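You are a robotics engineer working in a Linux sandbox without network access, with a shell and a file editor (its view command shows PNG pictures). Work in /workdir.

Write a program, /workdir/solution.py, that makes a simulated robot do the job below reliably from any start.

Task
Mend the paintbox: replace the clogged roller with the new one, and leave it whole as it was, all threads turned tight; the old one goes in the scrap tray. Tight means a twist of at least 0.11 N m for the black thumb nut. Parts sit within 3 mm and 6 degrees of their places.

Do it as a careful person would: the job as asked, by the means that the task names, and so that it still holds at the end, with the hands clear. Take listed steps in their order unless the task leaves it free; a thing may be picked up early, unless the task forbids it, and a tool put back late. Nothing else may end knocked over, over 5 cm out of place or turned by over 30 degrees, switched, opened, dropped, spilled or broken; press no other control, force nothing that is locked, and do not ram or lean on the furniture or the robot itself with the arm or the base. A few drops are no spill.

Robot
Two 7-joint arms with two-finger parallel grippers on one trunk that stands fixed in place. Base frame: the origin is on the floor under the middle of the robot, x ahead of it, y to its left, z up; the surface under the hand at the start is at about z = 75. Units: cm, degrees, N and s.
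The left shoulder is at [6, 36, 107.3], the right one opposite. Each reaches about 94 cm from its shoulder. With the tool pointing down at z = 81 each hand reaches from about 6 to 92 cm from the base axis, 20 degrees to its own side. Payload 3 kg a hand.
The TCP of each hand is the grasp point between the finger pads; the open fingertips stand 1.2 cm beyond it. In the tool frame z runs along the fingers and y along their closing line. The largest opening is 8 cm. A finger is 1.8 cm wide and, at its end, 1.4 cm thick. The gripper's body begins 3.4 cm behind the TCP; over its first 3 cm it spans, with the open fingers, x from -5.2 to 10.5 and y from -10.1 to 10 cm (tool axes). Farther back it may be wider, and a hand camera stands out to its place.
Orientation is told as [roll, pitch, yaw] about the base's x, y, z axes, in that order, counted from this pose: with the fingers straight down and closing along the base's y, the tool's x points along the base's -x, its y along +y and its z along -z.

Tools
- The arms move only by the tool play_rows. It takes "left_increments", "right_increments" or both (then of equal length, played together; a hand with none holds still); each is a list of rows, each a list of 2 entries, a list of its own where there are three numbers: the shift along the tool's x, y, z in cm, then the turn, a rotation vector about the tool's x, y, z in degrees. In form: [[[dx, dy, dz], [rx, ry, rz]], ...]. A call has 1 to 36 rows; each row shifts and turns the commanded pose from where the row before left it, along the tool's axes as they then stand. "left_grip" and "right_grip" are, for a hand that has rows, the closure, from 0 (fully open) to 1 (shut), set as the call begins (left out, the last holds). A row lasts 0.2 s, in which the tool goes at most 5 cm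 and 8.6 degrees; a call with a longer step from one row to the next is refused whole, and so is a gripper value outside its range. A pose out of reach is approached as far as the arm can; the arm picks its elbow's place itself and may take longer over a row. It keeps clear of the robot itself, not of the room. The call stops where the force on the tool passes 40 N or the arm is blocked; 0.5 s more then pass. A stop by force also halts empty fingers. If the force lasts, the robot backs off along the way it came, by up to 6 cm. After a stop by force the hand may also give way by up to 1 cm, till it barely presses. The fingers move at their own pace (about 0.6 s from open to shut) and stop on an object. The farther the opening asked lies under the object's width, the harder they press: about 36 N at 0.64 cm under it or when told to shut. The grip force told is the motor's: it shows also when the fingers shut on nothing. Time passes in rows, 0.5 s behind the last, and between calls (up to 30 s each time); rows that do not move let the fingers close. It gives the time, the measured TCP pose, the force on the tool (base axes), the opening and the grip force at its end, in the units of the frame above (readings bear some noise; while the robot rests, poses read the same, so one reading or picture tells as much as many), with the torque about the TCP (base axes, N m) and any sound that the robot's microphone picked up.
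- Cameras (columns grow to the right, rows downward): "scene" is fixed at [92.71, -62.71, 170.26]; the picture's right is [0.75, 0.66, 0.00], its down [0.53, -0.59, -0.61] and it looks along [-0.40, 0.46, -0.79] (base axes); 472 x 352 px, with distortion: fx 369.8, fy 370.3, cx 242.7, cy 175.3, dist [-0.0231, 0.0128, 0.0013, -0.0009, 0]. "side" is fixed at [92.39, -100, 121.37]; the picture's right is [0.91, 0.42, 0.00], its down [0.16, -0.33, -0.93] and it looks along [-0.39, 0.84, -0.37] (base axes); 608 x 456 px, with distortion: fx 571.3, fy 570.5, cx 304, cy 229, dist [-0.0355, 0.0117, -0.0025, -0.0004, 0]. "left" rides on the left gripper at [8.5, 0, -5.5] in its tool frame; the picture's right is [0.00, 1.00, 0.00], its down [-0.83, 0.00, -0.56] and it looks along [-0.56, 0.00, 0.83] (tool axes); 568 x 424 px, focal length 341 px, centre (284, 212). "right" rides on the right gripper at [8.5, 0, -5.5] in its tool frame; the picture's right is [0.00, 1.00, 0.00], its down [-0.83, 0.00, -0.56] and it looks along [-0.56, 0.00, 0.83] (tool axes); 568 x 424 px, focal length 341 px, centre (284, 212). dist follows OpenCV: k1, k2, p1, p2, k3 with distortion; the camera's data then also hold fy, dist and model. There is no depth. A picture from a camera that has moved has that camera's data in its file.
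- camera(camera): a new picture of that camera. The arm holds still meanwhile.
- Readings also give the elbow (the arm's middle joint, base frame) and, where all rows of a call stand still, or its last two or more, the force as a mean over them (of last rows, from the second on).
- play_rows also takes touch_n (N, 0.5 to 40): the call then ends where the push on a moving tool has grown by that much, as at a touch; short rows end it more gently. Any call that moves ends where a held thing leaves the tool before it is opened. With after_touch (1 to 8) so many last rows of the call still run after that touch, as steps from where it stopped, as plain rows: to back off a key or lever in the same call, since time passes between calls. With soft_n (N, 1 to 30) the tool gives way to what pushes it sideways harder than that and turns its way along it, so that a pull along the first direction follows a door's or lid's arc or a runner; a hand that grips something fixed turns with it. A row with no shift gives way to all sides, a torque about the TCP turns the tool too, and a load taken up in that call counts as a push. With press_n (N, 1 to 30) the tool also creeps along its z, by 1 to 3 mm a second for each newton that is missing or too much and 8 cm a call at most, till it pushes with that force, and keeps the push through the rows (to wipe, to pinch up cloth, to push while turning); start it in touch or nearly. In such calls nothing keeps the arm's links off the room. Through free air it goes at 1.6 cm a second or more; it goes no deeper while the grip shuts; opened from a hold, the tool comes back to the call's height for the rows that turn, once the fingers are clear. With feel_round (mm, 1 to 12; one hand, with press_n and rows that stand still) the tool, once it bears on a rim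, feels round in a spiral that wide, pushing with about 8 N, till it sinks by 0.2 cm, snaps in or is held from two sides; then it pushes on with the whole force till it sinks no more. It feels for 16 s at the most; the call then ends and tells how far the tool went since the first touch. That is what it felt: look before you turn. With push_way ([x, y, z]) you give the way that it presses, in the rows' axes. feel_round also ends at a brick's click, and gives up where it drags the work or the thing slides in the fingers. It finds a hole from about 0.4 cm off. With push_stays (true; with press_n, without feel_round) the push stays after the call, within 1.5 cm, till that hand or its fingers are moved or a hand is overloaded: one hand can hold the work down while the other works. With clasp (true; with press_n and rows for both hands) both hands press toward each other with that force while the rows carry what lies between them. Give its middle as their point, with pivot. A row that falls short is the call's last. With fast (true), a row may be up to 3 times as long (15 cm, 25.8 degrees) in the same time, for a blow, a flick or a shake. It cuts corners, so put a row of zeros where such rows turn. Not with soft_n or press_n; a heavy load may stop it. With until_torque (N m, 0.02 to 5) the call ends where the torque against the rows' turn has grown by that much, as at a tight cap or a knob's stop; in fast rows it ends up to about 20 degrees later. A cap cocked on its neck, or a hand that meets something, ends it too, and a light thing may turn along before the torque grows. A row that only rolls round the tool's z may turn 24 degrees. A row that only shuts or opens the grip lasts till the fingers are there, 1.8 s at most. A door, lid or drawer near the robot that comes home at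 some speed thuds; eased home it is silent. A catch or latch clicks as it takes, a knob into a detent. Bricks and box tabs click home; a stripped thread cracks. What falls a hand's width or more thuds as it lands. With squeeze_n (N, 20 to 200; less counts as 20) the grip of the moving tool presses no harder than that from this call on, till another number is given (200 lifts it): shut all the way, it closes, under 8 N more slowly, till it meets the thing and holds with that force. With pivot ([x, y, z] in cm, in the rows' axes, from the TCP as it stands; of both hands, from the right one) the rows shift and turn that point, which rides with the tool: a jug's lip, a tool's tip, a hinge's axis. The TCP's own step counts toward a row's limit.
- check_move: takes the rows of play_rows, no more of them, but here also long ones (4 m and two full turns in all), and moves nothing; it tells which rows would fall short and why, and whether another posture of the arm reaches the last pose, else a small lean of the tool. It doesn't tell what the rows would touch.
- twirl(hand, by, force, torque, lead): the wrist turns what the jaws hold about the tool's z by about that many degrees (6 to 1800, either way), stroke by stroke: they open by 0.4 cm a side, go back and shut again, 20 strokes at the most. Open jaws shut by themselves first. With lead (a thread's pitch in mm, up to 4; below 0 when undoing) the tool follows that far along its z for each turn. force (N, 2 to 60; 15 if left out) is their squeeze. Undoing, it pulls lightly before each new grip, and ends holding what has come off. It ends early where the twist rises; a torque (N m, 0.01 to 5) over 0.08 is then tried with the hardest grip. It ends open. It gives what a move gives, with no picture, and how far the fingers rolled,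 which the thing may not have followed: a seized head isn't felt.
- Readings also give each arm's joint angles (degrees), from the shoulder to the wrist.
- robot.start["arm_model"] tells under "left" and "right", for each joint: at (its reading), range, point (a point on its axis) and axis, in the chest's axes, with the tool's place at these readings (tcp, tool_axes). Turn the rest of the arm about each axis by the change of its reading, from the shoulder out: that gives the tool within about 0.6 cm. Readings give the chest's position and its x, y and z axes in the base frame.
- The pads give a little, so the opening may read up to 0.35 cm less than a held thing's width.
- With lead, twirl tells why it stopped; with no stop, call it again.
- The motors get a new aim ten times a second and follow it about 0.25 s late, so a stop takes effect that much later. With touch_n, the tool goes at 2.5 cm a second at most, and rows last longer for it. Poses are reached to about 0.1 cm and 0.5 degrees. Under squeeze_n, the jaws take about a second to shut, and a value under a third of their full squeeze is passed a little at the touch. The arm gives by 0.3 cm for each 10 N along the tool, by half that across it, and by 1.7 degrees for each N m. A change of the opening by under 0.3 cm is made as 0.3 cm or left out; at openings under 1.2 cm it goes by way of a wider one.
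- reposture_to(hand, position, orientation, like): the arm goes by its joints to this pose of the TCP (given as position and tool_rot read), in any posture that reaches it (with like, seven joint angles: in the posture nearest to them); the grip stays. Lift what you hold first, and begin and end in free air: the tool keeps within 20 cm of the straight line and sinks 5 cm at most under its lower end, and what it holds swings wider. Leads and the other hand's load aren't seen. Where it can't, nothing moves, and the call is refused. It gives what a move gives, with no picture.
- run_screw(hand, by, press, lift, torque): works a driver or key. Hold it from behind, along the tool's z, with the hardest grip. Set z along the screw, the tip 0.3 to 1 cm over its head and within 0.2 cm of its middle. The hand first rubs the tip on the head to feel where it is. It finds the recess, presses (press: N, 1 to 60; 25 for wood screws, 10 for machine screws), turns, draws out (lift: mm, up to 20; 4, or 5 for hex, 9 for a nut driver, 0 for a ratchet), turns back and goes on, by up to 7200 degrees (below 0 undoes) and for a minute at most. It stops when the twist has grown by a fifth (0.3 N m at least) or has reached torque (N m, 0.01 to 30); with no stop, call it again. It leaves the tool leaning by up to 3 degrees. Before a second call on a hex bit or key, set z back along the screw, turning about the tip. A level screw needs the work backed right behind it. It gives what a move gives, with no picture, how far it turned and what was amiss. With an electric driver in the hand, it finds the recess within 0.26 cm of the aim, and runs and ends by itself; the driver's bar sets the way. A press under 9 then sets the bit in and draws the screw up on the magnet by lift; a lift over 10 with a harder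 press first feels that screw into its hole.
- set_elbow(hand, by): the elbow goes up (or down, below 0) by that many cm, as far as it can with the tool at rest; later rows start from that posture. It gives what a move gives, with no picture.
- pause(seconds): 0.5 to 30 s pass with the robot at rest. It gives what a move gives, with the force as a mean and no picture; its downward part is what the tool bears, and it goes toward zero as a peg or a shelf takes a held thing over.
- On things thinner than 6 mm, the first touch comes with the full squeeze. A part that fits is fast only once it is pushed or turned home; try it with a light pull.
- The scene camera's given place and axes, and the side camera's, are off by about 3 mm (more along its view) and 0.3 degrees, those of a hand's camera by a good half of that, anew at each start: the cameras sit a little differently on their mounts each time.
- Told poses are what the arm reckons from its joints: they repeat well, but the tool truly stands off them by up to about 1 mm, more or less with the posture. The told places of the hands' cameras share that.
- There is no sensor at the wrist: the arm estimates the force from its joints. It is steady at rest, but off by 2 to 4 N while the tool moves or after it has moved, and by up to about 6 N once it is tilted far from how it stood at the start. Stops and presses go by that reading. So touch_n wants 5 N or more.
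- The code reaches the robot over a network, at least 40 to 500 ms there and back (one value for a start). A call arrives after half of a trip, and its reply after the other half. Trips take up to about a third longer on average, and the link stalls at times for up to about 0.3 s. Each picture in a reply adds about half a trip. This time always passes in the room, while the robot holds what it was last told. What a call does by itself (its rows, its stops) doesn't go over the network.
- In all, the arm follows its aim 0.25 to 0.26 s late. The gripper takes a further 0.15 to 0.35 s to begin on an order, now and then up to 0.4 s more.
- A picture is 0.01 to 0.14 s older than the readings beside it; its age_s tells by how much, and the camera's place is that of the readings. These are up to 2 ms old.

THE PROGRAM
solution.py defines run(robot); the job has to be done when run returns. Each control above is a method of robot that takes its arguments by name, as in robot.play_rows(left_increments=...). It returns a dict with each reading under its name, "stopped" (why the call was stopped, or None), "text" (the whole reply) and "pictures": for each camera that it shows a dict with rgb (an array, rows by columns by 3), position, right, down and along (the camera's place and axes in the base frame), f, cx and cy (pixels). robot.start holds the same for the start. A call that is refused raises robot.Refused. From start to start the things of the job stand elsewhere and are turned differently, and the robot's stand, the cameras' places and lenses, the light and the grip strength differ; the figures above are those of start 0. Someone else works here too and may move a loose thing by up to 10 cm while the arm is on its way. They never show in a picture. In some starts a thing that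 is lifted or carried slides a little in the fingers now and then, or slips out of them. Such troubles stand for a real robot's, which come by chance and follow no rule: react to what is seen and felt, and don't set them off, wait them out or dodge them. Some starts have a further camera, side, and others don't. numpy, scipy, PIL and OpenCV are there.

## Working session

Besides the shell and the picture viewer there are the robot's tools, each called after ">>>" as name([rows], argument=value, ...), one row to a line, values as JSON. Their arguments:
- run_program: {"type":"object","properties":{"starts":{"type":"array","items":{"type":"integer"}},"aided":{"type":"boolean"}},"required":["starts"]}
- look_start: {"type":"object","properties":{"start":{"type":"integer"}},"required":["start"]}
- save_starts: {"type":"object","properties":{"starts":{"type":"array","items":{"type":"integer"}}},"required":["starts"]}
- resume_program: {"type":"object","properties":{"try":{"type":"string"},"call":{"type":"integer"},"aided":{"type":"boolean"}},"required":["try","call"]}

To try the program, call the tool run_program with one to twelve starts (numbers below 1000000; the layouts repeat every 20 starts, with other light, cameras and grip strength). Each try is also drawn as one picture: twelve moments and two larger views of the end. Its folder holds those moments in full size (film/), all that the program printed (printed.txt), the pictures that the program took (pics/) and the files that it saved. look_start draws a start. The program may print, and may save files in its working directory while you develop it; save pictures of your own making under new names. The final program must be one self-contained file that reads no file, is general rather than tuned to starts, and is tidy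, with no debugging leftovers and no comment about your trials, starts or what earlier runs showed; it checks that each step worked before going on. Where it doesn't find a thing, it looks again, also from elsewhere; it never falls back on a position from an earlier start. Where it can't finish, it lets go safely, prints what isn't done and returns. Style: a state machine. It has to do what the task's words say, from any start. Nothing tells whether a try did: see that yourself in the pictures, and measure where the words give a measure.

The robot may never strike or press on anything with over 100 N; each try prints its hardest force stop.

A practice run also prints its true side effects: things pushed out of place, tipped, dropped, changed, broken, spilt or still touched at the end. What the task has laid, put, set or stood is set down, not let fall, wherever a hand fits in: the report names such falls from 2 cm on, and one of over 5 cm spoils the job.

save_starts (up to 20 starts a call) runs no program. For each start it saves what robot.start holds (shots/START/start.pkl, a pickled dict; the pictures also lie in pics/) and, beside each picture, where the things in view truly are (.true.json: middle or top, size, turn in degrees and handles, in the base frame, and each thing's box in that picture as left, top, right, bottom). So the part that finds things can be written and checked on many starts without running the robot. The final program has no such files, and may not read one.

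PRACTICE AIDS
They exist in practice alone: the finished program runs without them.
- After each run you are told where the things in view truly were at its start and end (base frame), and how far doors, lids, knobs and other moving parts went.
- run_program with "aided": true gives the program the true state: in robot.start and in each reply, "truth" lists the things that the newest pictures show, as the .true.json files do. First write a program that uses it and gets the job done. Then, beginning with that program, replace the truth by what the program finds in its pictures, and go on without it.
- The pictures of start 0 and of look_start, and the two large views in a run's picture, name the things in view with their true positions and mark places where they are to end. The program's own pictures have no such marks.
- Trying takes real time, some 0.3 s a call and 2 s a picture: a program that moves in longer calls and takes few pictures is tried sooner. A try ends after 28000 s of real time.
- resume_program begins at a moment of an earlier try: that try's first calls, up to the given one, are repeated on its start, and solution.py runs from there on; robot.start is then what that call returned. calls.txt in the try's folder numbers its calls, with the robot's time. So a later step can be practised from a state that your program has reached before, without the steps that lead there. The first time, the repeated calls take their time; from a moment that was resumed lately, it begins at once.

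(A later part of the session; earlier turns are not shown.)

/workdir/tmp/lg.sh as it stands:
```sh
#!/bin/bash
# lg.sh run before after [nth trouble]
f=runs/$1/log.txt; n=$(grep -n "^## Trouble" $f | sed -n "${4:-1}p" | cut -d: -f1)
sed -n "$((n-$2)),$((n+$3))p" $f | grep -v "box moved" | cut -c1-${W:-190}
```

```bash
cd /workdir; echo "=== 46"; tmp/lg.sh 016_start46 4 12;  tmp/lg.sh 016_start46 7 42 2 | grep -v "stops so far: 1, the hardest at 70 N$"; echo "=== 47"; tmp/lg.sh 016_start47 5 3
```

```text
=== 46
    over err [0.05, 0.09, 1.73] [-0.1, 0.1, 0.1] F [-1.9, -0.3, 2.0] open 2.15
    down err [0.05, 0.03, 0.04] [-0.1, 0.1, -0.0] F [-1.8, -2.5, 3.4] open 2.15
204 RELEASE second nut left
    v24 sight second nut [52.55, 22.43, 75.7] yaw -45.0 s0.88 c0.12 v1.00 m0.31  T[52.6, 22.3, 75.7] 54.0/0
## Trouble in state release: the second nut isn't where it was
208 RECOVER second nut left
210 SEARCH second nut left
    v25 locate paintbox [50.31, 5.19, 75.0] yaw 60.6 s0.94 c0.78 v0.70 m0.83  T[50.4, 5.1, 77.8] 61.0/0
    v25 locate roller rest [63.96, 1.26, 75.0] yaw 64.8 s0.84 c0.75 v1.00 m0.73  T[64.1, 1.2, 76.4] 65.0/0
    v25 locate scrap tray [48.95, 33.53, 75.0] yaw 26.8 s0.85 c1.00 v0.97 m0.85  T[49.0, 33.2, 76.4] -64.0/0
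    v25 seated second nut [53.04, 9.93, 80.26] yaw 60.5 s0.17 c0.00 v1.00 m0.01 off [-17.31, -49.2, -70.44] [0.6, -1.4, 45.0] T[47.9, 0.5, 80.2] 61.0/0
    v25 seated second nut [53.12, 10.04, 80.67] yaw 60.6 s0.29 c0.01 v1.00 m0.03 off [-17.21, -49.12, -70.03] [-2.4, 0.8, 45.0] T[47.9, 0.5, 80.2] 61.0/0
    v25 seated second nut [53.04, 9.52, 80.71] yaw 60.6 s0.16 c0.01 v1.00 m0.02 off [-17.42, -49.6, -69.99] [1.5, 0.2, 45.0] T[47.9, 0.5, 80.2] 61.0/0
    v25 lying second nut [52.55, 22.39, 75.7] yaw 0.0 s0.96 c0.65 v1.00 m0.78  T[52.6, 22.3, 75.7] 54.0/0
213 CHOOSE second nut left
218 PLAN second nut left
    plan left room 4.0 joints [46.0, 7.0, -16.0, 93.0, 12.0, 97.0, 29.0] stroke 90 cpu 27
484 APPROACH cover left
    v70 sight paintbox [50.41, 5.28, 75.03] yaw 60.8 s0.91 c0.82 v1.00 m0.83  T[50.4, 5.1, 77.8] 61.0/0
    v71 gauge [50.424, 5.263, 74.996] yaw 60.64 tilt [0.26, 0.12] moved [0.013, -0.019, -0.039] sup [0.82, 0.82] whole 0.70 T[50.4, 5.1, 77.8] 61.0/0
    at part err [0.04, -0.05, -0.03] [0.4, -0.0, 0.3] F [-1.7, -1.8, 2.5] open 4.64
494 GRASP cover left
495 LIFT cover left
    !! 497.4 stopped in row 6 (left hand): the held thing left the tool; the commanded pose is now the measured one
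## Trouble in state lift: stopped in row 6 (left hand): the held thing left the tool; the commanded pose is now the measured one
497 RECOVER cover left
501 SEARCH cover left
    v72 locate paintbox [50.48, 5.22, 75.0] yaw 61.1 s0.56 c0.35 v1.00 m0.33  T[50.4, 5.1, 77.8] 61.0/0
    v72 locate roller rest [64.01, 1.34, 75.0] yaw 64.4 s0.86 c0.78 v1.00 m0.76  T[64.1, 1.2, 76.4] 65.0/0
    v72 locate scrap tray [48.94, 33.55, 75.0] yaw 26.2 s0.93 c0.81 v0.25 m0.35  T[49.0, 33.2, 76.4] -64.0/0
    v72 lying cover [53.22, 6.28, 75.0] yaw 55.3 s0.79 c0.75 v1.00 m0.68  T[50.5, 5.1, 80.0] 61.0/0
504 CHOOSE cover left
514 PLAN cover left
    plan left room 1.9 joints [-82.0, -28.0, 97.0, 91.0, 32.0, 105.0, 13.0] stroke 0 cpu 42
    posture left [-82.0, -28.0, 97.0, 91.0, 32.0, 105.0, 13.0] -> [-83.0, -29.0, 97.0, 90.0, 33.0, 106.0, 13.0] None
521 APPROACH cover left
    v74 sight cover [52.15, 5.66, 75.0] yaw 60.9 s0.90 c0.44 v1.00 m0.60  T[50.5, 5.1, 80.0] 61.0/0
    !! 527.8 stops so far: 1, the hardest at 70 N | stopped in row 3 (left hand): the force on the tool passed its limit at 70 N (the readings are from after the stop); the commanded pose is
## Trouble in state approach: stopped in row 3 (left hand): the force on the tool passed its limit at 70 N (the readings are from after the stop); the commanded pose is now the measured one
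528 RECOVER cover left
530 CHOOSE cover left
535 PLAN cover left
    plan left room 0.9 joints [-82.0, -28.0, 97.0, 91.0, 32.0, 105.0, 13.0] stroke 0 cpu 44
538 APPROACH cover left
    v76 sight cover [52.15, 5.67, 75.0] yaw 60.5 s0.90 c0.14 v1.00 m0.33  T[50.4, 5.1, 80.0] 61.0/0
## Trouble in state approach: the cover isn't where it was
543 RECOVER cover left
545 SEARCH cover left
    v77 locate paintbox [50.5, 5.09, 75.0] yaw 61.0 s0.53 c0.33 v1.00 m0.30  T[50.4, 5.1, 77.8] 61.0/0
    v77 locate roller rest [64.16, 1.17, 75.0] yaw 64.1 s0.82 c0.81 v1.00 m0.73  T[64.1, 1.2, 76.4] 65.0/0
    v77 locate scrap tray [48.97, 33.5, 75.0] yaw 25.9 s0.99 c0.89 v0.20 m0.32  T[49.0, 33.2, 76.4] -64.0/0
    v77 lying cover [82.19, -29.24, 75.0] yaw 0.0 s0.41 c1.00 v0.81 m0.41  T[50.4, 5.1, 80.0] 61.0/0
    v78 locate paintbox [50.45, 5.06, 75.0] yaw 60.5 s0.57 c0.31 v1.00 m0.32  T[50.4, 5.1, 77.8] 61.0/0
    v78 locate roller rest [64.14, 1.12, 75.0] yaw 64.0 s0.86 c0.87 v1.00 m0.80  T[64.1, 1.2, 76.4] 65.0/0
=== 47
333 CHOOSE first nut left
338 PLAN cover left
    plan left room 7.1 joints [46.0, 7.0, -16.0, 93.0, 12.0, 97.0, 29.0] stroke 0 cpu 27
340 APPROACH cover left
    v43 sight paintbox [63.64, 1.44, 75.01] yaw 93.3 s0.92 c0.84 v1.00 m0.84  T[63.5, 1.5, 77.8] 93.0/0
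## Trouble in state approach: the arm has no free way
343 RECOVER cover left
345 CHOOSE cover left
349 PLAN cover left
```

```bash
cd /workdir; ls; wc -l src/*; cat src/a_geometry.py src/b_shapes.py
```

```text
build.py
dev
pics
runs
shots
solution.py
src
start0
tmp
   80 src/a_geometry.py
  222 src/b_shapes.py
  263 src/c_vision.py
  161 src/d_chain.py
  144 src/e_arm.py
  102 src/f_things.py
  569 src/g_job.py
   65 src/z_debug.py
 1606 total
"""Mends the paintbox: swaps its clogged roller for the new one and closes it up tight.

Things are found in the hand cameras' pictures by fitting edge models of them.  A state
machine takes the box apart and puts it together again, and looks before and after each step.
Units are cm, degrees and N; a pose is a 4 x 4 matrix in the base frame.
"""
import collections
import itertools
import math

import cv2
import numpy as np

TABLE = 75.0
X, Y, Z = np.eye(3)


# ---------------------------------------------------------------- poses

def pose(position=(0, 0, 0), turn=(0, 0, 0)):
    """The pose at a position, turned by a rotation vector."""
    result = np.eye(4)
    result[:3, :3] = cv2.Rodrigues(np.radians(np.asarray(turn, float)))[0]
    result[:3, 3] = position
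    return result


def upright(position, yaw):
    return pose(position, (0, 0, yaw))


def downward(position, yaw, pitch=0.0):
    """A tool pose with the fingers down; the hand's camera looks on in the yaw's direction."""
    return upright(position, yaw) @ pose(turn=(0, 180 + pitch, 0))


def inverse(frame):
    return np.linalg.inv(frame)


def place(frame, points):
    return np.asarray(points, float) @ frame[:3, :3].T + frame[:3, 3]


def shifted(frame, shift):
    return pose(shift) @ frame


def at_height(frame, z):
    return shifted(frame, (0, 0, z - frame[2, 3]))


def rotation_vector(frame):
    return np.degrees(cv2.Rodrigues(np.ascontiguousarray(frame[:3, :3]))[0].ravel())


def yaw_of(frame):
    """The yaw of an upright thing or a downward tool, read from its y axis."""
    return math.degrees(math.atan2(-frame[0, 1], frame[1, 1]))


def wrap(angle, period=360.0):
    return (angle + period / 2) % period - period / 2


def apart(first, second):
    """The level distance between two poses."""
    return float(np.linalg.norm(first[:2, 3] - second[:2, 3]))


def unit(vectors):
    return vectors / (np.linalg.norm(vectors, axis=-1, keepdims=True) + 1e-9)


def stepped(frame, step, axes):
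    """The pose after a shift and a turn about its own origin, both told in the given axes."""
    moved = pose(turn=axes @ step[3:]) @ frame
    moved[:3, 3] = frame[:3, 3] + axes @ step[:3]
    return moved


# ---------------------------------------------------------------- shapes of the things

class Solid:
    """A block, or a drum round its z axis, given by its half sizes."""

    def __init__(self, frame, half, is_drum):
        self.frame, self.half, self.is_drum = frame, np.array(half), is_drum
        self.into = inverse(frame)

    def hides(self, eye, points):
        """Which of the points lie behind this solid, seen from the eye."""
        start = place(self.into, eye)
        ray = place(self.into, points) - start + 1e-9
        half = self.half - 0.03
        ends = np.stack([(-half - start) / ray, (half - start) / ray])
        enter, leave = ends.min(0), ends.max(0)
        if self.is_drum:
            a, b = (ray[:, :2] ** 2).sum(1), ray[:, :2] @ start[:2]
            root = b * b - a * (start[:2] @ start[:2] - half[0] ** 2)
            chord = np.sign(root) * np.sqrt(np.abs(root))
            enter[:, 0], leave[:, 0] = (-b - chord) / a, (-b + chord) / a
        return (enter.max(1) < np.minimum(leave.min(1), 1.0)) & (leave.min(1) > 0)

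    def distance(self, points):
        """How far the points lie outside this solid; below zero inside."""
        local = np.abs(place(self.into, points))
        if self.is_drum:
            local[..., :2] = np.linalg.norm(local[..., :2], axis=-1, keepdims=True) * (1, 0)
        beyond = local - self.half
        return np.linalg.norm(np.maximum(beyond, 0), axis=-1) + np.minimum(beyond.max(-1), 0)

    def surface(self, count):
        """Points spread over the surface."""
        random = np.random.default_rng(0)
        local = random.uniform(-0.85, 0.85, (count, 3))
        areas = 1 / self.half
        faces = random.choice(3, count, p=areas / areas.sum())
        local[np.arange(count), faces] = random.choice([-1, 1], count)
        if self.is_drum:
            local[:, :2] = unit(local[:, :2]) * np.where(faces == 2, 0.7, 1.0)[:, None]
        return place(self.frame, local * self.half)


class Shape:
    """Edge samples (point, tangent, weight), coloured marks and the solids that hide them.
    The key is the colour that a search for the shape looks out for."""
    SPACING = 0.25

    def __init__(self, key=None):
        self.key = key
        self.edges = np.zeros((0, 7))
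        self.solids = []
        self.marks = {}

    def _edge(self, points, tangents, weight):
        rows = np.c_[points, np.broadcast_to(tangents, points.shape), np.full(len(points), weight)]
        self.edges = np.vstack([self.edges, rows])
        return self

    def _solid(self, solid, colour=None):
        self.solids.append(solid)
        return self.mark(colour, solid.surface(70)) if colour else self

    def mark(self, colour, points):
        self.marks[colour] = np.vstack([self.marks.get(colour, np.zeros((0, 3))), points])
        return self

    def line(self, start, end, weight=1.0, spacing=SPACING):
        start, end = np.array(start, float), np.array(end, float)
        count = max(1, round(np.linalg.norm(end - start) / spacing))
        share = (np.arange(count)[:, None] + 0.5) / count
        return self._edge(start + share * (end - start), unit(end - start), weight)

    def rectangle(self, z, hx, hy, corner=0.1, weight=1.0):
        for side in (-1, 1):
            self.line((corner - hx, side * hy, z), (hx - corner, side * hy, z), weight)
            self.line((side * hx, corner - hy, z), (side * hx, hy - corner, z), weight)
        return self

    def ring(self, frame, radius, weight=1.0):
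        angle = np.linspace(0, 2 * np.pi, max(12, int(radius * 32)), endpoint=False)
        out = np.c_[np.cos(angle), np.sin(angle), 0 * angle]
        return self._edge(place(frame, out * radius), np.cross(Z, out) @ frame[:3, :3].T, weight)

    def block(self, centre, half, colour=None, turn=(0, 0, 0)):
        return self._solid(Solid(pose(centre, turn), half, False), colour)

    def drum(self, centre, radius, half, colour=None, turn=(0, 0, 0), rims=(-1, 1)):
        frame = pose(centre, turn)
        for side in rims:
            self.ring(frame @ pose(side * half * Z), radius)
        return self._solid(Solid(frame, (radius, radius, half), True), colour)

    def add(self, other, frame):
        for solid in other.solids:
            self._solid(Solid(frame @ solid.frame, solid.half, solid.is_drum))
        for colour, points in other.marks.items():
            self.mark(colour, place(frame, points))
        edges = other.edges
        return self._edge(place(frame, edges[:, :3]), edges[:, 3:6] @ frame[:3, :3].T, edges[:, 6])

    def outline(self, eye):
        """The edge samples, with the drums' silhouettes as seen from the eye."""
        outline = Shape()
        for drum in (solid for solid in self.solids if solid.is_drum):
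            seen = place(drum.into, eye)
            radius, half = drum.half[1:]
            spread = math.acos(min(1.0, radius / (np.linalg.norm(seen[:2]) + 1e-9)))
            for side in (-1, 1):
                angle = math.atan2(seen[1], seen[0]) + side * spread
                rim = radius * np.array([math.cos(angle), math.sin(angle), 0])
                outline.line(*place(drum.frame, [rim - half * Z, rim + half * Z]), spacing=0.2)
        return np.vstack([self.edges, outline.edges])

    def hides(self, eye, points):
        hidden = np.zeros(len(points), bool)
        for solid in self.solids:
            hidden |= solid.hides(eye, points)
        return hidden

    @property
    def size(self):
        return float(np.linalg.norm(self.edges[:, :2], axis=1).mean())

    def distance(self, points):
        return np.min([solid.distance(points) for solid in self.solids], axis=0)


STUD_X, STUD_TOP, BODY_TOP, COVER_TOP, AXLE_Z = 5.2, 5.6, 4.0, 4.5, 3.4
NUT_HALF, DRUM_RADIUS, TRAY_FLOOR, REST_AXLE_Z = 0.7, 1.6, 0.4, 2.7


def body_shape():
    """The open paintbox; its origin is on the table and x runs through the studs."""
    shape = Shape("navy").block((0, 0, 0.4), (7.7, 4.1, 0.39), "navy")
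    shape.rectangle(0.45, 7.8, 4.2, 0.5, 0.3)
    shape.rectangle(BODY_TOP, 6.48, 2.79).rectangle(BODY_TOP, 3.8, 1.99)
    shape.rectangle(0.8, 6.46, 2.78, weight=0.3)
    for side in (-1, 1):
        shape.block((side * 5.13, 0, 2.4), (1.33, 2.78, 1.6), "navy")
        shape.block((0, side * 2.39, 2.4), (3.9, 0.39, 1.6), "navy")
        shape.drum((side * STUD_X, 0, 4.78), 0.28, 0.78, rims=(1,))
        for across in (-2.78, 2.78):
            shape.line((side * 6.45, across, 0.9), (side * 6.45, across, 3.9), 0.5)
    return shape


def cover_shape():
    """The cover with its window and two fences; its origin is the middle of its underside."""
    shape = Shape("grey").rectangle(0.5, 6.5, 2.8, 0.5).rectangle(0.0, 6.5, 2.8, 0.5, 0.5)
    shape.rectangle(0.5, 1.82, 1.18)
    for side in (-1, 1):
        shape.block((side * 4.16, 0, 0.25), (2.34, 2.8, 0.25), "grey")
        shape.block((0, side * 1.99, 0.25), (1.9, 0.81, 0.25))
        shape.block((0, side * 1.485, 1.25), (2.35, 0.15, 0.81))
        shape.ring(pose((side * STUD_X, 0, 0.5)), 0.355)
        for across in (1.335, 1.635):
            shape.line((-2.25, side * across, 2.06), (2.25, side * across, 2.06), 0.3)
    return shape


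def nut_shape():
    shape = Shape("black").drum((0, 0, 0), 1.09, 0.65, "black")
    return shape.ring(pose(0.65 * Z), 0.415, 0.5).ring(pose(-0.65 * Z), 0.415, 0.5)


def roller_shape(colour, coat):
    """A roller, with its axle along y."""
    lying = (90, 0, 0)
    shape = Shape(colour).drum((0, 0, 0), DRUM_RADIUS + coat, 1.0 + coat / 2, colour, lying)
    return shape.drum((0, 0, 0), 0.5, 1.83, None, lying).drum((0, 0, 0), 0.3, 2.7, None, lying)


def rest_shape():
    shape = Shape().block((0, 0, 0.3), (3.5, 3.5, 0.3), "wood").rectangle(0.58, 3.5, 3.5, 0.3)
    for side, half in itertools.product((-1, 1), repeat=2):
        shape.block((half * 0.85, side * 2.4, 1.7), (0.55, 0.35, 1.1))
        shape.line((half * 1.4, side * 2.05, 2.8), (half * 1.4, side * 2.75, 2.8))
        for across in (2.05, 2.75):
            shape.line((half * 0.5, side * across, 2.8), (half * 1.4, side * across, 2.8))
    return shape


def tray_shape():
    shape = Shape("grey").block((0, 0, 0.2), (6.3, 6.3, 0.2), "grey")
    shape.rectangle(2.7, 6.5, 6.5, 1.2).rectangle(2.7, 6.2, 6.2, 1.2, 0.5)
    for quarter in range(4):
        side = upright((0, 0, 0), 90 * quarter)
        shape.block(place(side, (6.35, 0, 1.4)), (0.15, 6.5, 1.4), turn=(0, 0, 90 * quarter))
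        shape.mark("mat", place(side, [(7.6, along, 2.7) for along in range(-6, 7)]))
    return shape


def leaflet_shape():
    """The leaflet on its stand; its origin is under its lower edge, and it leans to +x."""
    sheet = Shape().block((0.15, 0, 15.1), (0.15, 21, 15.1))
    for height, weight in ((0, 1), (13.9, 0.5), (27, 0.5), (30.2, 1)):
        sheet.line((0, -21, height), (0, 21, height), weight, 1.0)
    for side, (across, weight) in itertools.product((-1, 1), ((21, 1), (6.65, 0.5))):
        sheet.line((0, side * across, 0), (0, side * across, 27), weight, 0.7)
    sheet.mark("navy", list(itertools.product([0], np.arange(10.5, 18), (19, 20))))
    sheet.mark("navy", [(0, 8.2, 12.5), (0, 8.2, 13), (0, -2.5, 4.5), (0, -3, 5), (0, -8, 6)])
    sheet.mark("grey", list(itertools.product([0], range(-18, 20, 3), (1.3, 14.8, 29.8))))
    shape = Shape("navy").add(sheet, pose(0.3 * Z, (0, 30, 0)))
    return shape.block((13.5, 0, 8), (4, 13.5, 8))


def press_shape():
    """The rivet press with its lever; its origin is on the table under the ram."""
    foot = Shape().block((0, 0, 0.7), (9.4, 4.4, 0.7)).rectangle(1.3, 9.4, 4.4, 0.4)
    foot.line((3.6, -3.8, 1.4), (3.6, 3.8, 1.4))
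    foot.mark("green", list(itertools.product(np.arange(-8.5, 3.0), (-3.7, -2.2, 2.2, 3.7), [1.4])))
    shape = Shape("green").add(foot, pose((-6.3, 0, 0)))
    shape.block((-12, 0, 6.5), (3.5, 1.5, 5.3), "green").block((-6, 0, 15), (8, 1.5, 3.2), "green")
    return shape.block((2.5, 3.4, 26.5), (1.3, 1.3, 13), turn=(0, 28, 0))


BODY, COVER, NUT, REST = body_shape(), cover_shape(), nut_shape(), rest_shape()
OLD_ROLLER, NEW_ROLLER = roller_shape("red", 0.05), roller_shape("brass", 0.0)
TRAY, LEAFLET, PRESS = tray_shape(), leaflet_shape(), press_shape()
```

```bash
cd /workdir; cat src/c_vision.py
```

```text
# ---------------------------------------------------------------- seeing

def ramp(value, low, high):
    return np.clip((value - low) / (high - low), 0, 1)


def sample(image, pixels):
    """The image's values at an array of (column, row) positions, zero outside."""
    grid = np.ascontiguousarray(pixels.reshape(len(pixels), -1, 2), np.float32)
    values = cv2.remap(image, grid, None, cv2.INTER_LINEAR, borderMode=cv2.BORDER_CONSTANT)
    return values.reshape(pixels.shape[:-1] + image.shape[2:])


class View:
    """A hand camera's picture, with the poses of the camera and of the tool."""

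    def __init__(self, picture, tool, mount, opening, tint=None):
        self.tool, self.mount, self.tint = tool, mount, tint
        self.focus, self.centre = picture["f"], np.array([picture["cx"], picture["cy"]]) - 0.5
        self.image = cv2.GaussianBlur(picture["rgb"].astype(np.float32), (0, 0), 0.6)
        self.free = self._clear_of_fingers(opening)
        self.colours = self._colours()
        self.directions = self._directions()

    @property
    def camera(self):
        return self.tool @ self.mount

    def project(self, points):
        local = place(inverse(self.camera), points)
        return self.centre + self.focus * local[..., :2] / np.maximum(local[..., 2:], 0.5)

    def ground(self, pixels, z):
        """Where the rays through the pixels meet the level z."""
        camera = self.camera
        rays = np.c_[(pixels - self.centre) / self.focus, np.ones(len(pixels))] @ camera[:3, :3].T
        return camera[:3, 3] + rays * (z - camera[2, 3]) / np.minimum(rays[:, 2:], -0.05)

    def scale(self, point):
        """Pixels to the cm at a point."""
        return self.focus / max(4.0, place(inverse(self.camera), point)[2])

    def _clear_of_fingers(self, opening):
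        free = np.zeros(self.image.shape[:2], np.float32)
        free[4:-4, 4:-4] = 1
        pad = itertools.product((-1.0, 1.0), (0.0, 1.5), (-0.8, 1.25))
        shank = itertools.chain(itertools.product((-1.1, 1.1), (0.5, 1.6), (-0.3,)),
                                itertools.product((-1.2, 1.2), (1.0, 4.2), (-3.4,)))
        for corners, side in itertools.product((list(pad), list(shank)), (-1, 1)):
            local = (np.array(corners) + Y * (opening / 2 - 0.1)) * (1, side, 1)
            hull = cv2.convexHull(self.project(place(self.tool, local)).astype(np.int32))
            cv2.fillConvexPoly(free, hull, 0)
        return free

    def _colours(self):
        """For each colour, how well each pixel has it.  The teal mat tells the camera's tint."""
        red, green, blue = np.log(cv2.GaussianBlur(self.image, (0, 0), 0.8) + 6).transpose(2, 0, 1)
        warm, cool, light = red - green, blue - green, green - np.median(green)
        if self.tint is None:
            lit = (self.free > 0) & (light > -0.4)
            mat = lit & (warm < np.percentile(warm[lit], 10) + 0.07)
            self.tint = np.median(warm[mat]) + 0.18, np.median(cool[mat]) + 0.02
        warm, cool = warm - self.tint[0], cool - self.tint[1]
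        plain = ramp(np.abs(cool), 0.17, 0.1)
        colours = {
            "navy": ramp(cool, -0.1, 0.0) * ramp(warm, 0.1, 0.0) * ramp(light, -0.1, -0.5),
            "grey": plain * ramp(np.abs(warm - 0.01), 0.12, 0.07) * ramp(light, -1.5, -1.0),
            "black": ramp(light, -0.3, -0.8) * ramp(np.hypot(warm - 0.02, cool), 0.2, 0.12),
            "red": ramp(warm, 0.25, 0.45) * ramp(cool, -0.3, -0.15),
            "brass": ramp(cool, -0.4, -0.65) * ramp(warm, -0.02, 0.08),
            "wood": ramp(cool, -0.13, -0.23) * ramp(warm, 0.03, 0.12),
            "green": ramp(warm, -0.2, -0.32) * ramp(cool, -0.02, -0.1) * ramp(light, -0.2, -0.5),
            "mat": plain * ramp(np.abs(warm + 0.18), 0.13, 0.08) * ramp(light, -1.5, -1.2),
        }
        return {name: (share * self.free).astype(np.float32) for name, share in colours.items()}

    def _directions(self):
        """The edges' directions at twice their angle, scaled by how clear the edges are."""
        image = cv2.GaussianBlur(self.image, (0, 0), 0.7)
        across, down = (cv2.Sobel(image, -1, *way, scale=1 / 8) for way in ((1, 0), (0, 1)))
        field = np.dstack([(across ** 2 - down ** 2).mean(2), (2 * across * down).mean(2)])
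        faint = (0.8 + 0.02 * image.mean(2)) ** 2
        return field * (self.free / (np.linalg.norm(field, axis=2) + faint))[..., None]

    def shows(self, points):
        """Which points lie in the picture, clear of the fingers."""
        return sample(self.free, self.project(points)) > 0.9

    def features(self, shape, frame, others, anywhere=False):
        """The edge samples and marks of a posed shape that neither it nor the others hide."""
        eye = self.camera[:3, 3]
        groups = [shape.outline(place(inverse(frame), eye)), *shape.marks.values()]
        points = place(frame, np.vstack([group[:, :3] for group in groups]))
        seen = self.shows(points) | anywhere
        for other, other_frame in [(shape, frame), *others]:
            into = inverse(other_frame)
            seen &= ~other.hides(place(into, eye), place(into, points))
        seen = np.split(seen, np.cumsum([len(group) for group in groups[:-1]]))
        edges, *marks = (group[kept] for group, kept in zip(groups, seen))
        return edges, {colour: points[::len(points) // 40 + 1]
                       for colour, points in zip(shape.marks, marks) if len(points) > 2}

    def colouring(self, marks, frame, shifts=np.zeros((1, 3))):
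        """For each shift of a pose, the share of its marks that show their colour."""
        shares = [sample(self.colours[colour], self.project(place(frame, points) + shifts[:, None]))
                  .mean(1) for colour, points in marks.items()]
        return np.mean(shares or [np.zeros(len(shifts))], axis=0)

    def normals(self, points, tangents):
        pixels = self.project(points)
        along = unit(self.project(points + 0.05 * tangents) - pixels)
        return pixels, along[..., ::-1] * (-1, 1)

    def nearest_edges(self, pixels, normals, reach):
        """How far along each normal the best edge lies, and how clear it is."""
        offsets = np.arange(-reach - 1.5, reach + 1.6, 0.5)
        line = pixels[:, None] + offsets[:, None] * normals[:, None]
        along = (normals[:, ::-1] * (-1, 1))[:, None]
        profile = sum(sample(self.image, line + k * along) for k in (-2, -1, 0, 1, 2)) / 5
        slope = np.sqrt(((profile[:, 2:] - profile[:, :-2]) ** 2).mean(2))
        before, here, after = slope[:, :-2], slope[:, 1:-1], slope[:, 2:]
        offsets = offsets[2:-2]
        clarity = here ** 2 / (here ** 2 + (1.0 + 0.03 * profile[:, 2:-2].mean(2)) ** 2)
        merit = (here >= np.maximum(before, after)) * clarity * here ** 0.25
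        best = np.arange(len(pixels)), (merit * np.exp(-0.7 * (offsets / reach) ** 2)).argmax(1)
        fine = 0.25 * (after - before) / (2 * here - before - after + 1e-6)
        return offsets[best[1]] + np.clip(fine[best], -0.25, 0.25), (clarity * (merit > 0))[best]

    def edge_equations(self, edges, frame, reach):
        """For each edge sample: its point, the pixels that a shift of it moves it across the
        edge, the pixels to the picture's edge, and the weight of that finding."""
        points = place(frame, edges[:, :3])
        pixels, normals = self.normals(points, edges[:, 3:6] @ frame[:3, :3].T)
        offsets, clarity = self.nearest_edges(pixels, normals, reach)
        local = place(inverse(self.camera), points)
        inward = -(normals * local[:, :2]).sum(1) / local[:, 2]
        slopes = np.c_[normals, inward] * self.focus / local[:, 2:] @ self.camera[:3, :3].T
        return points, slopes, offsets, edges[:, 6] * clarity / (1 + (2 * offsets / reach) ** 2)


def rates(points, slopes, origin, axes):
    """Pixels across each edge for each cm of shift and degree of turn about the origin."""
    return np.c_[slopes @ axes, np.radians(np.cross(points - origin, slopes) @ axes)]


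class Fit:
    """A shape's pose in a view, with the shares of its edges and colours that the view bears out."""

    def __init__(self, view, shape, frame, others=()):
        self.frame, self.support, self.colour, self.shown = frame, 0.0, 0.0, 0.0
        edges, marks = view.features(shape, frame, others)
        if len(edges) < 12:
            return
        pixels, normals = view.normals(place(frame, edges[:, :3]), edges[:, 3:6] @ frame[:3, :3].T)
        offsets, clarity = view.nearest_edges(pixels, normals, 2.5)
        agreed = (sample(view.directions, pixels) * doubled(normals)).sum(1)
        hit = ramp(np.abs(offsets), 2.0, 1.0) * ramp(clarity, 0.15, 0.4) * ramp(agreed, 0, 0.15)
        self.support = float(np.average(hit, weights=edges[:, 6]))
        keyed = {colour: points for colour, points in marks.items() if colour == shape.key}
        self.colour = math.prod(view.colouring(group, frame)[0] for group in (marks, keyed or marks)) ** 0.5
        self.shown = float(view.shows(place(frame, shape.edges[:, :3])).mean())

    @property
    def merit(self):
        return self.support * math.sqrt(self.colour) * min(1.0, self.shown / 0.6)


def doubled(normals):
    across, down = normals[..., 0], normals[..., 1]
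    return np.stack([across ** 2 - down ** 2, 2 * across * down], -1)


def refine(views, shape, frame, spread, axes=np.eye(3), others=(), reaches=(4, 3, 2, 2)):
    """Draws the shape's edges onto the pictures' edges; spread tells how free each motion is."""
    spread = np.maximum(spread, 1e-4)
    moved = np.zeros(6)
    for reach in reaches:
        normal, right = np.diag(1 / spread ** 2), -moved / spread ** 2
        for view in views:
            edges = view.features(shape, frame, others)[0]
            if len(edges):
                points, slopes, offsets, weights = view.edge_equations(edges, frame, reach)
                rows = rates(points, slopes, frame[:3, 3], axes)
                normal, right = normal + rows.T * weights @ rows, right + rows.T @ (weights * offsets)
        step = np.linalg.solve(normal, right)
        frame, moved = stepped(frame, step, axes), moved + step
    return frame


def calibrate(views, shape, frames, others):
    """How the camera truly sits on its hand, and the shape's pose, from its fits in views
    between which the hand was rolled.  The camera's error turns with the hand; the shape doesn't."""
    spread = np.array([5, 5, 1e-4, 1e-4, 1e-4, 5, 0.3, 0.3, 0.3, 0.3, 0.3, 0.3])
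    frame, mount = upright((*frames[0][:2, 3], TABLE), yaw_of(frames[0])), views[0].mount
    for _ in range(3):
        normal, right = np.diag(25 / spread ** 2), np.zeros(12)
        for view, own in zip(views, frames):
            edges = view.features(shape, own, others)[0]
            points, slopes, offsets, weights = view.edge_equations(edges, own, 2)
            offsets = offsets + ((points - place(frame, edges[:, :3])) * slopes).sum(1)
            rows = np.c_[rates(points, slopes, frame[:3, 3], np.eye(3)),
                         -rates(points, slopes, view.camera[:3, 3], view.tool[:3, :3])]
            normal, right = normal + rows.T * weights @ rows, right + rows.T @ (weights * offsets)
        step = np.linalg.solve(normal, right) * (spread > 0.1)
        frame, mount = stepped(frame, step[:6], np.eye(3)), stepped(mount, step[6:], np.eye(3))
        frames = [frame] * len(views)
        for view in views:
            view.mount = mount
    return mount, frame


def spaced(half_range, step):
    count = math.ceil(half_range / step - 0.5)
    return np.linspace(-half_range, half_range, 2 * count + 1) if count > 0 else np.zeros(1)


def scan(view, shape, guess, ranges, axes, others):
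    """The best (score, pose) pairs of a grid within the ranges (three shifts, three turns)."""
    scale = view.scale(guess[:3, 3])
    step = max(2.5 / scale, min(max(ranges[:3]) / 8, shape.size / 5, 1.0))
    blur = 0.5 * step * scale
    directions = cv2.GaussianBlur(view.directions, (0, 0), blur) * math.sqrt(blur)
    shifts = np.array(list(itertools.product(*(spaced(r, step) for r in ranges[:3])))) @ axes.T
    turn_step = math.degrees(1.2 * step / shape.size)
    found = []
    for turn in itertools.product(*(spaced(r, turn_step) for r in ranges[3:])):
        frame = stepped(guess, np.r_[0, 0, 0, turn], axes)
        edges, marks = view.features(shape, frame, others, anywhere=True)
        if len(edges) >= 12:
            edges = edges[::len(edges) // 150 + 1]
            pixels, normals = view.normals(place(frame, edges[:, :3]) + shifts[:, None],
                                           edges[:, 3:6] @ frame[:3, :3].T)
            scores = (sample(directions, pixels) * doubled(normals)).sum(2) @ edges[:, 6]
            scores = scores / max(edges[:, 6].sum(), 30) + 0.6 * view.colouring(marks, frame, shifts)
            found += [(scores[k], shifted(frame, shifts[k])) for k in np.argsort(-scores)[:2]]
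    return sorted(found, key=lambda item: -item[0]), blur


def match(view, shape, guess, ranges, axes=np.eye(3), others=(), play=0.0):
    """The best fit within the ranges about the guess; play frees further motions a little.
    The fit that starts from the guess itself stands unless another is clearly better."""
    found, blur = scan(view, shape, guess, ranges, axes, others)
    spread, reaches = np.array(ranges) + play, (max(4.0, 2 * blur), 3, 3, 2, 2)
    fits = [Fit(view, shape, refine([view], shape, frame, spread, axes, others, reaches), others)
            for frame in [guess] + [frame for _, frame in found[:4]]]
    return max(fits, key=lambda fit: fit.merit + 0.04 * (fit is fits[0]))


def find(view, shape, resting, yaw_range, others=()):
    """Searches all of the table that is in view for a shape that rests like the given pose."""
    half = 7.0 if shape.size > 3 else 4.0
    shifts = np.array(list(itertools.product(spaced(half, 0.7), spaced(half, 0.7), [0])))
    found = []
    for x, y in itertools.product(np.arange(20, 90, 2 * half), np.arange(-75, 62, 2 * half)):
        guess = shifted(resting, (x - resting[0, 3], y - resting[1, 3], 0))
        if view.colouring({shape.key: shape.marks[shape.key][::4]}, guess, shifts).max() > 0.15:
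            found += scan(view, shape, guess, (half, half, 0, 0, 0, yaw_range), np.eye(3), others)[0][:1]
    found.sort(key=lambda item: -item[0])
    near = (1.2, 1.2, 0, 0, 0, min(yaw_range, 50 / shape.size))
    fits = [match(view, shape, frame, near, others=others) for _, frame in found[:6]]
    return sorted(fits, key=lambda fit: -fit.merit)
```

```bash
cd /workdir; cat src/d_chain.py src/e_arm.py
```

```text
# ---------------------------------------------------------------- the arms' kinematics

HAND_BALLS = np.array([
    *[(0, y, z, 3.2) for y in (-7.4, -3, 3, 7.4) for z in (-6.4, -7.4)],
    (9.0, 0, -5.9, 2.2), (5.0, 0, -7.0, 1.5), (-3.6, 0, -5.8, 2.2),
    (0, 7, -12.5, 2.6), (0, -7, -12.5, 2.6), (0, 0, -13.5, 4.8), (0, 0, -19, 5.2), (0, 0, -23.5, 5.2)])
FOREARM_BALLS = np.array([(0, 0, 5.7), (0, 7.5, 5.7), (5, 9.5, 3.4), (9, 9, 3.4), (14, 8, 3.4),
                          (18, 5, 4.2), (22, 0, 6), (30, 0, 6), (38, 0, 7)])


class Chain:
    """An arm's joints and a model of its bulk, as balls."""

    def __init__(self, start, hand):
        model = start["arm_model"][hand]
        chest = pose(start["chest position"])
        chest[:3, :3] = np.transpose(start["chest axes"])
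        self.inward = 1 if hand == "right" else -1
        self.rest, self.limits = np.array(model["at"]), np.array(model["range"])
        self.points, self.axes = place(chest, model["point"]), model["axis"] @ chest[:3, :3].T
        self.tool = pose(model["tcp"])
        self.tool[:3, :3] = np.transpose(model["tool_axes"])
        self.tool = chest @ self.tool
        self.shoulder = self.points[0]

    def forward(self, joints):
        """The joints' points and axes, and the tool's pose."""
        moved, points, axes = np.eye(4), [], []
        for point, axis, angle in zip(self.points, self.axes, joints - self.rest):
            points.append(place(moved, point))
            axes.append(moved[:3, :3] @ axis)
            turn = pose(turn=axis * angle)
            turn[:3, 3] = point - turn[:3, :3] @ point
            moved = moved @ turn
        return np.array(points), np.array(axes), moved @ self.tool

    def solve(self, target, joints, swing=None):
        """The nearest joint angles for a pose, or None; swing puts the elbow so far to the left."""
        left = unit(np.cross(Z, target[:3, 3] - self.shoulder))
        low, high = np.minimum(self.limits[:, 0] + 4, joints - 1), np.maximum(self.limits[:, 1] - 4, joints + 1)
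        for _ in range(25):
            points, axes, tool = self.forward(joints)
            error = np.r_[target[:3, 3] - tool[:3, 3], rotation_vector(target @ inverse(tool))]
            rows = np.c_[np.radians(np.cross(axes, tool[:3, 3] - points)), axes].T
            if swing is not None:
                error = np.r_[error, swing - left @ (points[3] - self.shoulder)]
                elbow = np.radians(np.cross(axes, points[3] - points)) @ left * (np.arange(7) < 3)
                rows = np.vstack([rows, elbow])
            if np.abs(error).max() < 0.1:
                return joints if ((joints > low) & (joints < high)).all() else None
            step = rows.T @ np.linalg.solve(rows @ rows.T + 2e-4 * np.eye(len(rows)), error)
            joints = joints + step * min(1.0, 20 / np.abs(step).max())
        return None

    def balls(self, joints):
        """Centres and radii of balls that cover the hand (less its fingers) and the forearm."""
        points, axes, tool = self.forward(joints)
        back = axes[4] * np.sign(axes[4] @ (points[3] - points[5]))
        forearm = points[5] + FOREARM_BALLS[:, :2] @ np.array([back, self.inward * axes[5]])
        return (np.vstack([place(tool, HAND_BALLS[:, :3]), forearm]),
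                np.r_[HAND_BALLS[:, 3], FOREARM_BALLS[:, 2]])

    def off_middle(self, tool):
        """How far the tool's yaw lies from the middle of the turn that the wrist has there."""
        return wrap(yaw_of(tool) - self.middle_yaw(tool))

    def middle_yaw(self, tool):
        out = tool[:3, 3] - self.shoulder
        return math.degrees(math.atan2(out[1], out[0])) + 45 * self.inward

    def between(self, start, goal, step, turn):
        """Poses on the straight way to the goal, turning the way round that the wrist can."""
        spin = sum(sign * (self.middle_yaw(tool) + self.off_middle(tool))
                   for sign, tool in ((1, goal), (-1, start)))
        tilt = rotation_vector(inverse(pose(turn=spin * Z) @ start) @ goal)
        motion = np.r_[goal[:3, 3] - start[:3, 3], spin * Z]
        count = math.ceil(max(np.linalg.norm(motion[:3]) / step,
                              (abs(spin) + np.linalg.norm(tilt)) / turn) - 0.002)
        return [stepped(start, motion * share, np.eye(3)) @ pose(turn=tilt * share)
                for share in np.linspace(0, 1, count + 1)[1:]]


# ---------------------------------------------------------------- planning

CARRY_Z, OVER_ALL_Z, HIGH_Z = 84.5, 107.0, 120.0
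GOOD_ROOM, LEAST_ROOM = 2.5, 0.7

Way = collections.namedtuple("Way", "room joints tool corners")
NO_WAY = Way(-99.0, None, None, [])


def roomiest(options):
    """The first option with room enough, else the roomiest; the demand sinks as the search goes on."""
    best = NO_WAY
    for count, option in enumerate(options):
        best = option if option.room > best.room else best
        if best.room >= max(GOOD_ROOM - 0.04 * count, 2 * LEAST_ROOM):
            break
    return best


def rolled(tool, angle):
    return tool @ pose(turn=angle * Z)


class Planner:
    """Rehearses an arm's moves among the tall and the low things, as (shape, pose) pairs."""

    def __init__(self, chain, tall, low):
        self.chain = chain
        self.obstacles = [(shape, inverse(frame), weight)
                          for group, weight in ((tall, 1), (low, 3)) for shape, frame in group]

    def room(self, joints):
        """The least gap round the arm.  Low things may come closer; a stretched arm has none."""
        centres, radii = self.chain.balls(joints)
        lowest = (centres[:, 2] - radii).min()
        gaps = [weight * (shape.distance(place(into, centres)) - radii).min()
                for shape, into, weight in self.obstacles if weight == 1 or lowest < CARRY_Z - 1]
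        return min(gaps + [(joints[3] - 33) / 6, 3 * (lowest - TABLE - 1)])

    def follow(self, way, corners):
        """The way, carried on in straight lines through the corners."""
        room, joints, tool, _ = way
        if room <= 0:
            return NO_WAY
        for corner in corners:
            for tool in self.chain.between(tool, corner, 5, 25):
                joints = self.chain.solve(tool, joints)
                room = -99.0 if joints is None else min(room, self.room(joints))
                if room <= 0:
                    return NO_WAY
        return Way(room, joints, tool, way.corners + corners)

    def route(self, way, goal):
        """The way, carried on to the goal over the low things and round the tall ones."""
        if way.room <= 0 or apart(way.tool, goal) < 0.5 and min(way.tool[2, 3], goal[2, 3]) > CARRY_Z - 0.3:
            return self.follow(way, [goal])
        start, end = (at_height(tool, max(tool[2, 3], CARRY_Z)) for tool in (way.tool, goal))
        lowest = CARRY_Z + (7 if abs(start[2, 3] - end[2, 3]) > 10 else 0)

        def corners(level, detour):
            leave, arrive = shifted(start, detour), shifted(end, detour)
            across = [at_height(tool, max(tool[2, 3], level)) for tool in (leave, arrive)]
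            return [start, leave, *across, arrive, end, goal]

        ways = (self.follow(Way(99.0, way.joints, way.tool, []), corners(level, detour))
                for level in (lowest, OVER_ALL_Z) for detour in ((0, 0, 0), (0, 8, 0), (-6, -5, 0)))
        best = roomiest(ways)
        return Way(min(way.room, best.room), best.joints, best.tool, way.corners + best.corners)

    def visit(self, way, tool, stroke):
        """The way, carried on to a place of work, through the hand's stroke there and up again."""
        sweep = [rolled(tool, side * stroke / 2) for side in (1, -1)]
        if abs(self.chain.off_middle(tool)) + stroke / 2 > 170:
            return NO_WAY
        joints = self.chain.solve(tool, way.joints)
        if joints is not None and self.room(joints) < -1:
            return NO_WAY
        return self.follow(self.route(way, tool), sweep + [at_height(tool, max(tool[2, 3], CARRY_Z))])


# ---------------------------------------------------------------- the arms

class Trouble(Exception):
    """A step didn't work."""


class Lost(Trouble):
    """A thing isn't where it was last seen."""

    def __init__(self, thing):
        super().__init__(f"the {thing.name} isn't where it was")
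        self.thing = thing


TOLD_MOUNT = pose((8.5, 0, -5.5), -34.25 * Y) @ pose(turn=90 * Z)


def camera_pose(picture):
    left, _, right = np.linalg.svd(np.transpose([picture[axis] for axis in ("right", "down", "along")]))
    frame = pose(picture["position"])
    frame[:3, :3] = left @ right
    return frame


class Arm:
    """One arm with its gripper and camera.  It keeps track of its aim, the commanded pose.
    A picture tells the tool's pose more finely than the readings, whose offset it also gives."""
    MOST_ROWS, FULL_OPENING = 36, 8.0
    ELBOW_SWINGS = (0, 10, 20, -10)

    def __init__(self, robot, hand):
        self.robot, self.hand, self.reading = robot, hand, robot.start
        self.side = 1 if hand == "left" else -1
        self.chain = Chain(robot.start, hand)
        self.aim = camera_pose(robot.start["pictures"][hand]) @ inverse(TOLD_MOUNT)
        self.offsets = [self.aim[:3, 3] - self.read("position")]
        self.mount, self.tint, self.calibrated = TOLD_MOUNT, None, False
        self.parked = downward((33, 45 * self.side, HIGH_Z), 0)
        self.overview = downward((50, 5 * self.side, 117), 0, 20)
        postures = (self.chain.solve(self.overview, self.joints, swing) for swing in self.ELBOW_SWINGS)
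        self.postures = [joints for joints in postures if joints is not None]

    def read(self, name):
        return np.array(self.reading[f"{self.hand}_{name}"], float)

    @property
    def tool(self):
        roll, pitch, yaw = self.read("tool_rot")
        position = self.read("position") + np.mean(self.offsets[-8:], axis=0)
        return downward(position, yaw, pitch) @ pose(turn=-roll * X)

    @property
    def joints(self):
        return self.read("joint angles")

    @property
    def opening(self):
        return float(self.read("opening"))

    @property
    def way(self):
        return Way(99.0, self.joints, self.aim, [])

    def play(self, poses, opening=None, **options):
        """Takes the tool through the poses; tells whether a touch ended the move."""
        if opening is not None:
            options[f"{self.hand}_grip"] = 1 - opening / self.FULL_OPENING
        for first in range(0, len(poses), self.MOST_ROWS):
            rows = []
            for goal in poses[first:first + self.MOST_ROWS]:
                step = inverse(self.aim) @ goal
                shift, turn = step[:3, 3].round(2), rotation_vector(step).round(1)
                self.aim = self.aim @ pose(shift, turn)
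                rows.append([shift.tolist(), turn.tolist()])
            self.reading = self.robot.play_rows(**{f"{self.hand}_increments": rows}, **options)
            stopped = self.reading["stopped"]
            touched = bool(stopped) and "as much as was asked" in stopped
            log_call(self, rows, options)  # DEBUG
            if touched or "press_n" in options:
                self.aim = at_height(self.aim, self.tool[2, 3])
            error = inverse(self.aim) @ self.tool
            if np.linalg.norm(error[:3, 3]) > 0.4 or np.linalg.norm(rotation_vector(error)) > 2.5:
                self.aim = self.tool
            if touched:
                return True
            if stopped:
                raise Trouble(stopped)
        return False

    def move(self, *corners, step=3.5, **options):
        poses = []
        for corner in corners:
            poses += self.chain.between(poses[-1] if poses else self.aim, corner, step, 8.0)
        return self.play(poses or [self.aim], **options)

    def roll(self, angle, sink=0.0, rests=0, **options):
        """Rolls the tool about its z, which turns a nut down for an angle above zero."""
        count = math.ceil(abs(angle) / 23)
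        shares = [k / count for k in range(1, count + 1)] + [1.0] * rests
        return self.play([self.aim @ pose(sink * k * Z, angle * k * Z) for k in shares], **options)

    def open(self, opening):
        self.play([self.aim], opening)

    def shut(self, squeeze):
        self.play([self.aim], 0.0, squeeze_n=squeeze)

    def twist(self):
        """The mean torque about the vertical over some small rolls; one reading is too rough."""
        readings = []
        for _ in range(8):
            self.roll(2.5)
            readings.append(self.read("ft_torque")[2])
        return np.mean(readings)

    def lower(self, goal, step, touch):
        """Goes gently down to the goal, or till it touches; tells how far above the goal it is."""
        for firmness in (touch, touch + 3):
            if not self.move(goal, step=step, touch_n=firmness) or self.tool[2, 3] < goal[2, 3] + 0.35:
                break
        return self.tool[2, 3] - goal[2, 3]

    def take_posture(self, joints):
        """Swings the elbow to where it is at these joint angles, with the tool at the same pose."""
        elbows = [self.chain.forward(angles)[0][3] for angles in (joints, self.joints)]
        if np.linalg.norm(elbows[0] - elbows[1]) > 2.5:
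            self.reading = self.robot.reposture_to(
                hand=self.hand, position=self.read("position").tolist(),
                orientation=self.read("tool_rot").tolist(), like=joints.round(1).tolist())
            self.aim = self.tool
            log_posture(self, joints)  # DEBUG

    def look(self):
        self.play([self.aim])
        reply = self.robot.camera(camera=self.hand)
        picture = reply["pictures"][self.hand]
        self.aim = camera_pose(picture) @ inverse(TOLD_MOUNT)
        self.offsets.append(self.aim[:3, 3] - self.read("position"))
        view = View(picture, self.aim, self.mount, self.opening, self.tint)
        self.tint = view.tint
        log_look(self, view, reply)  # DEBUG
        return view
```

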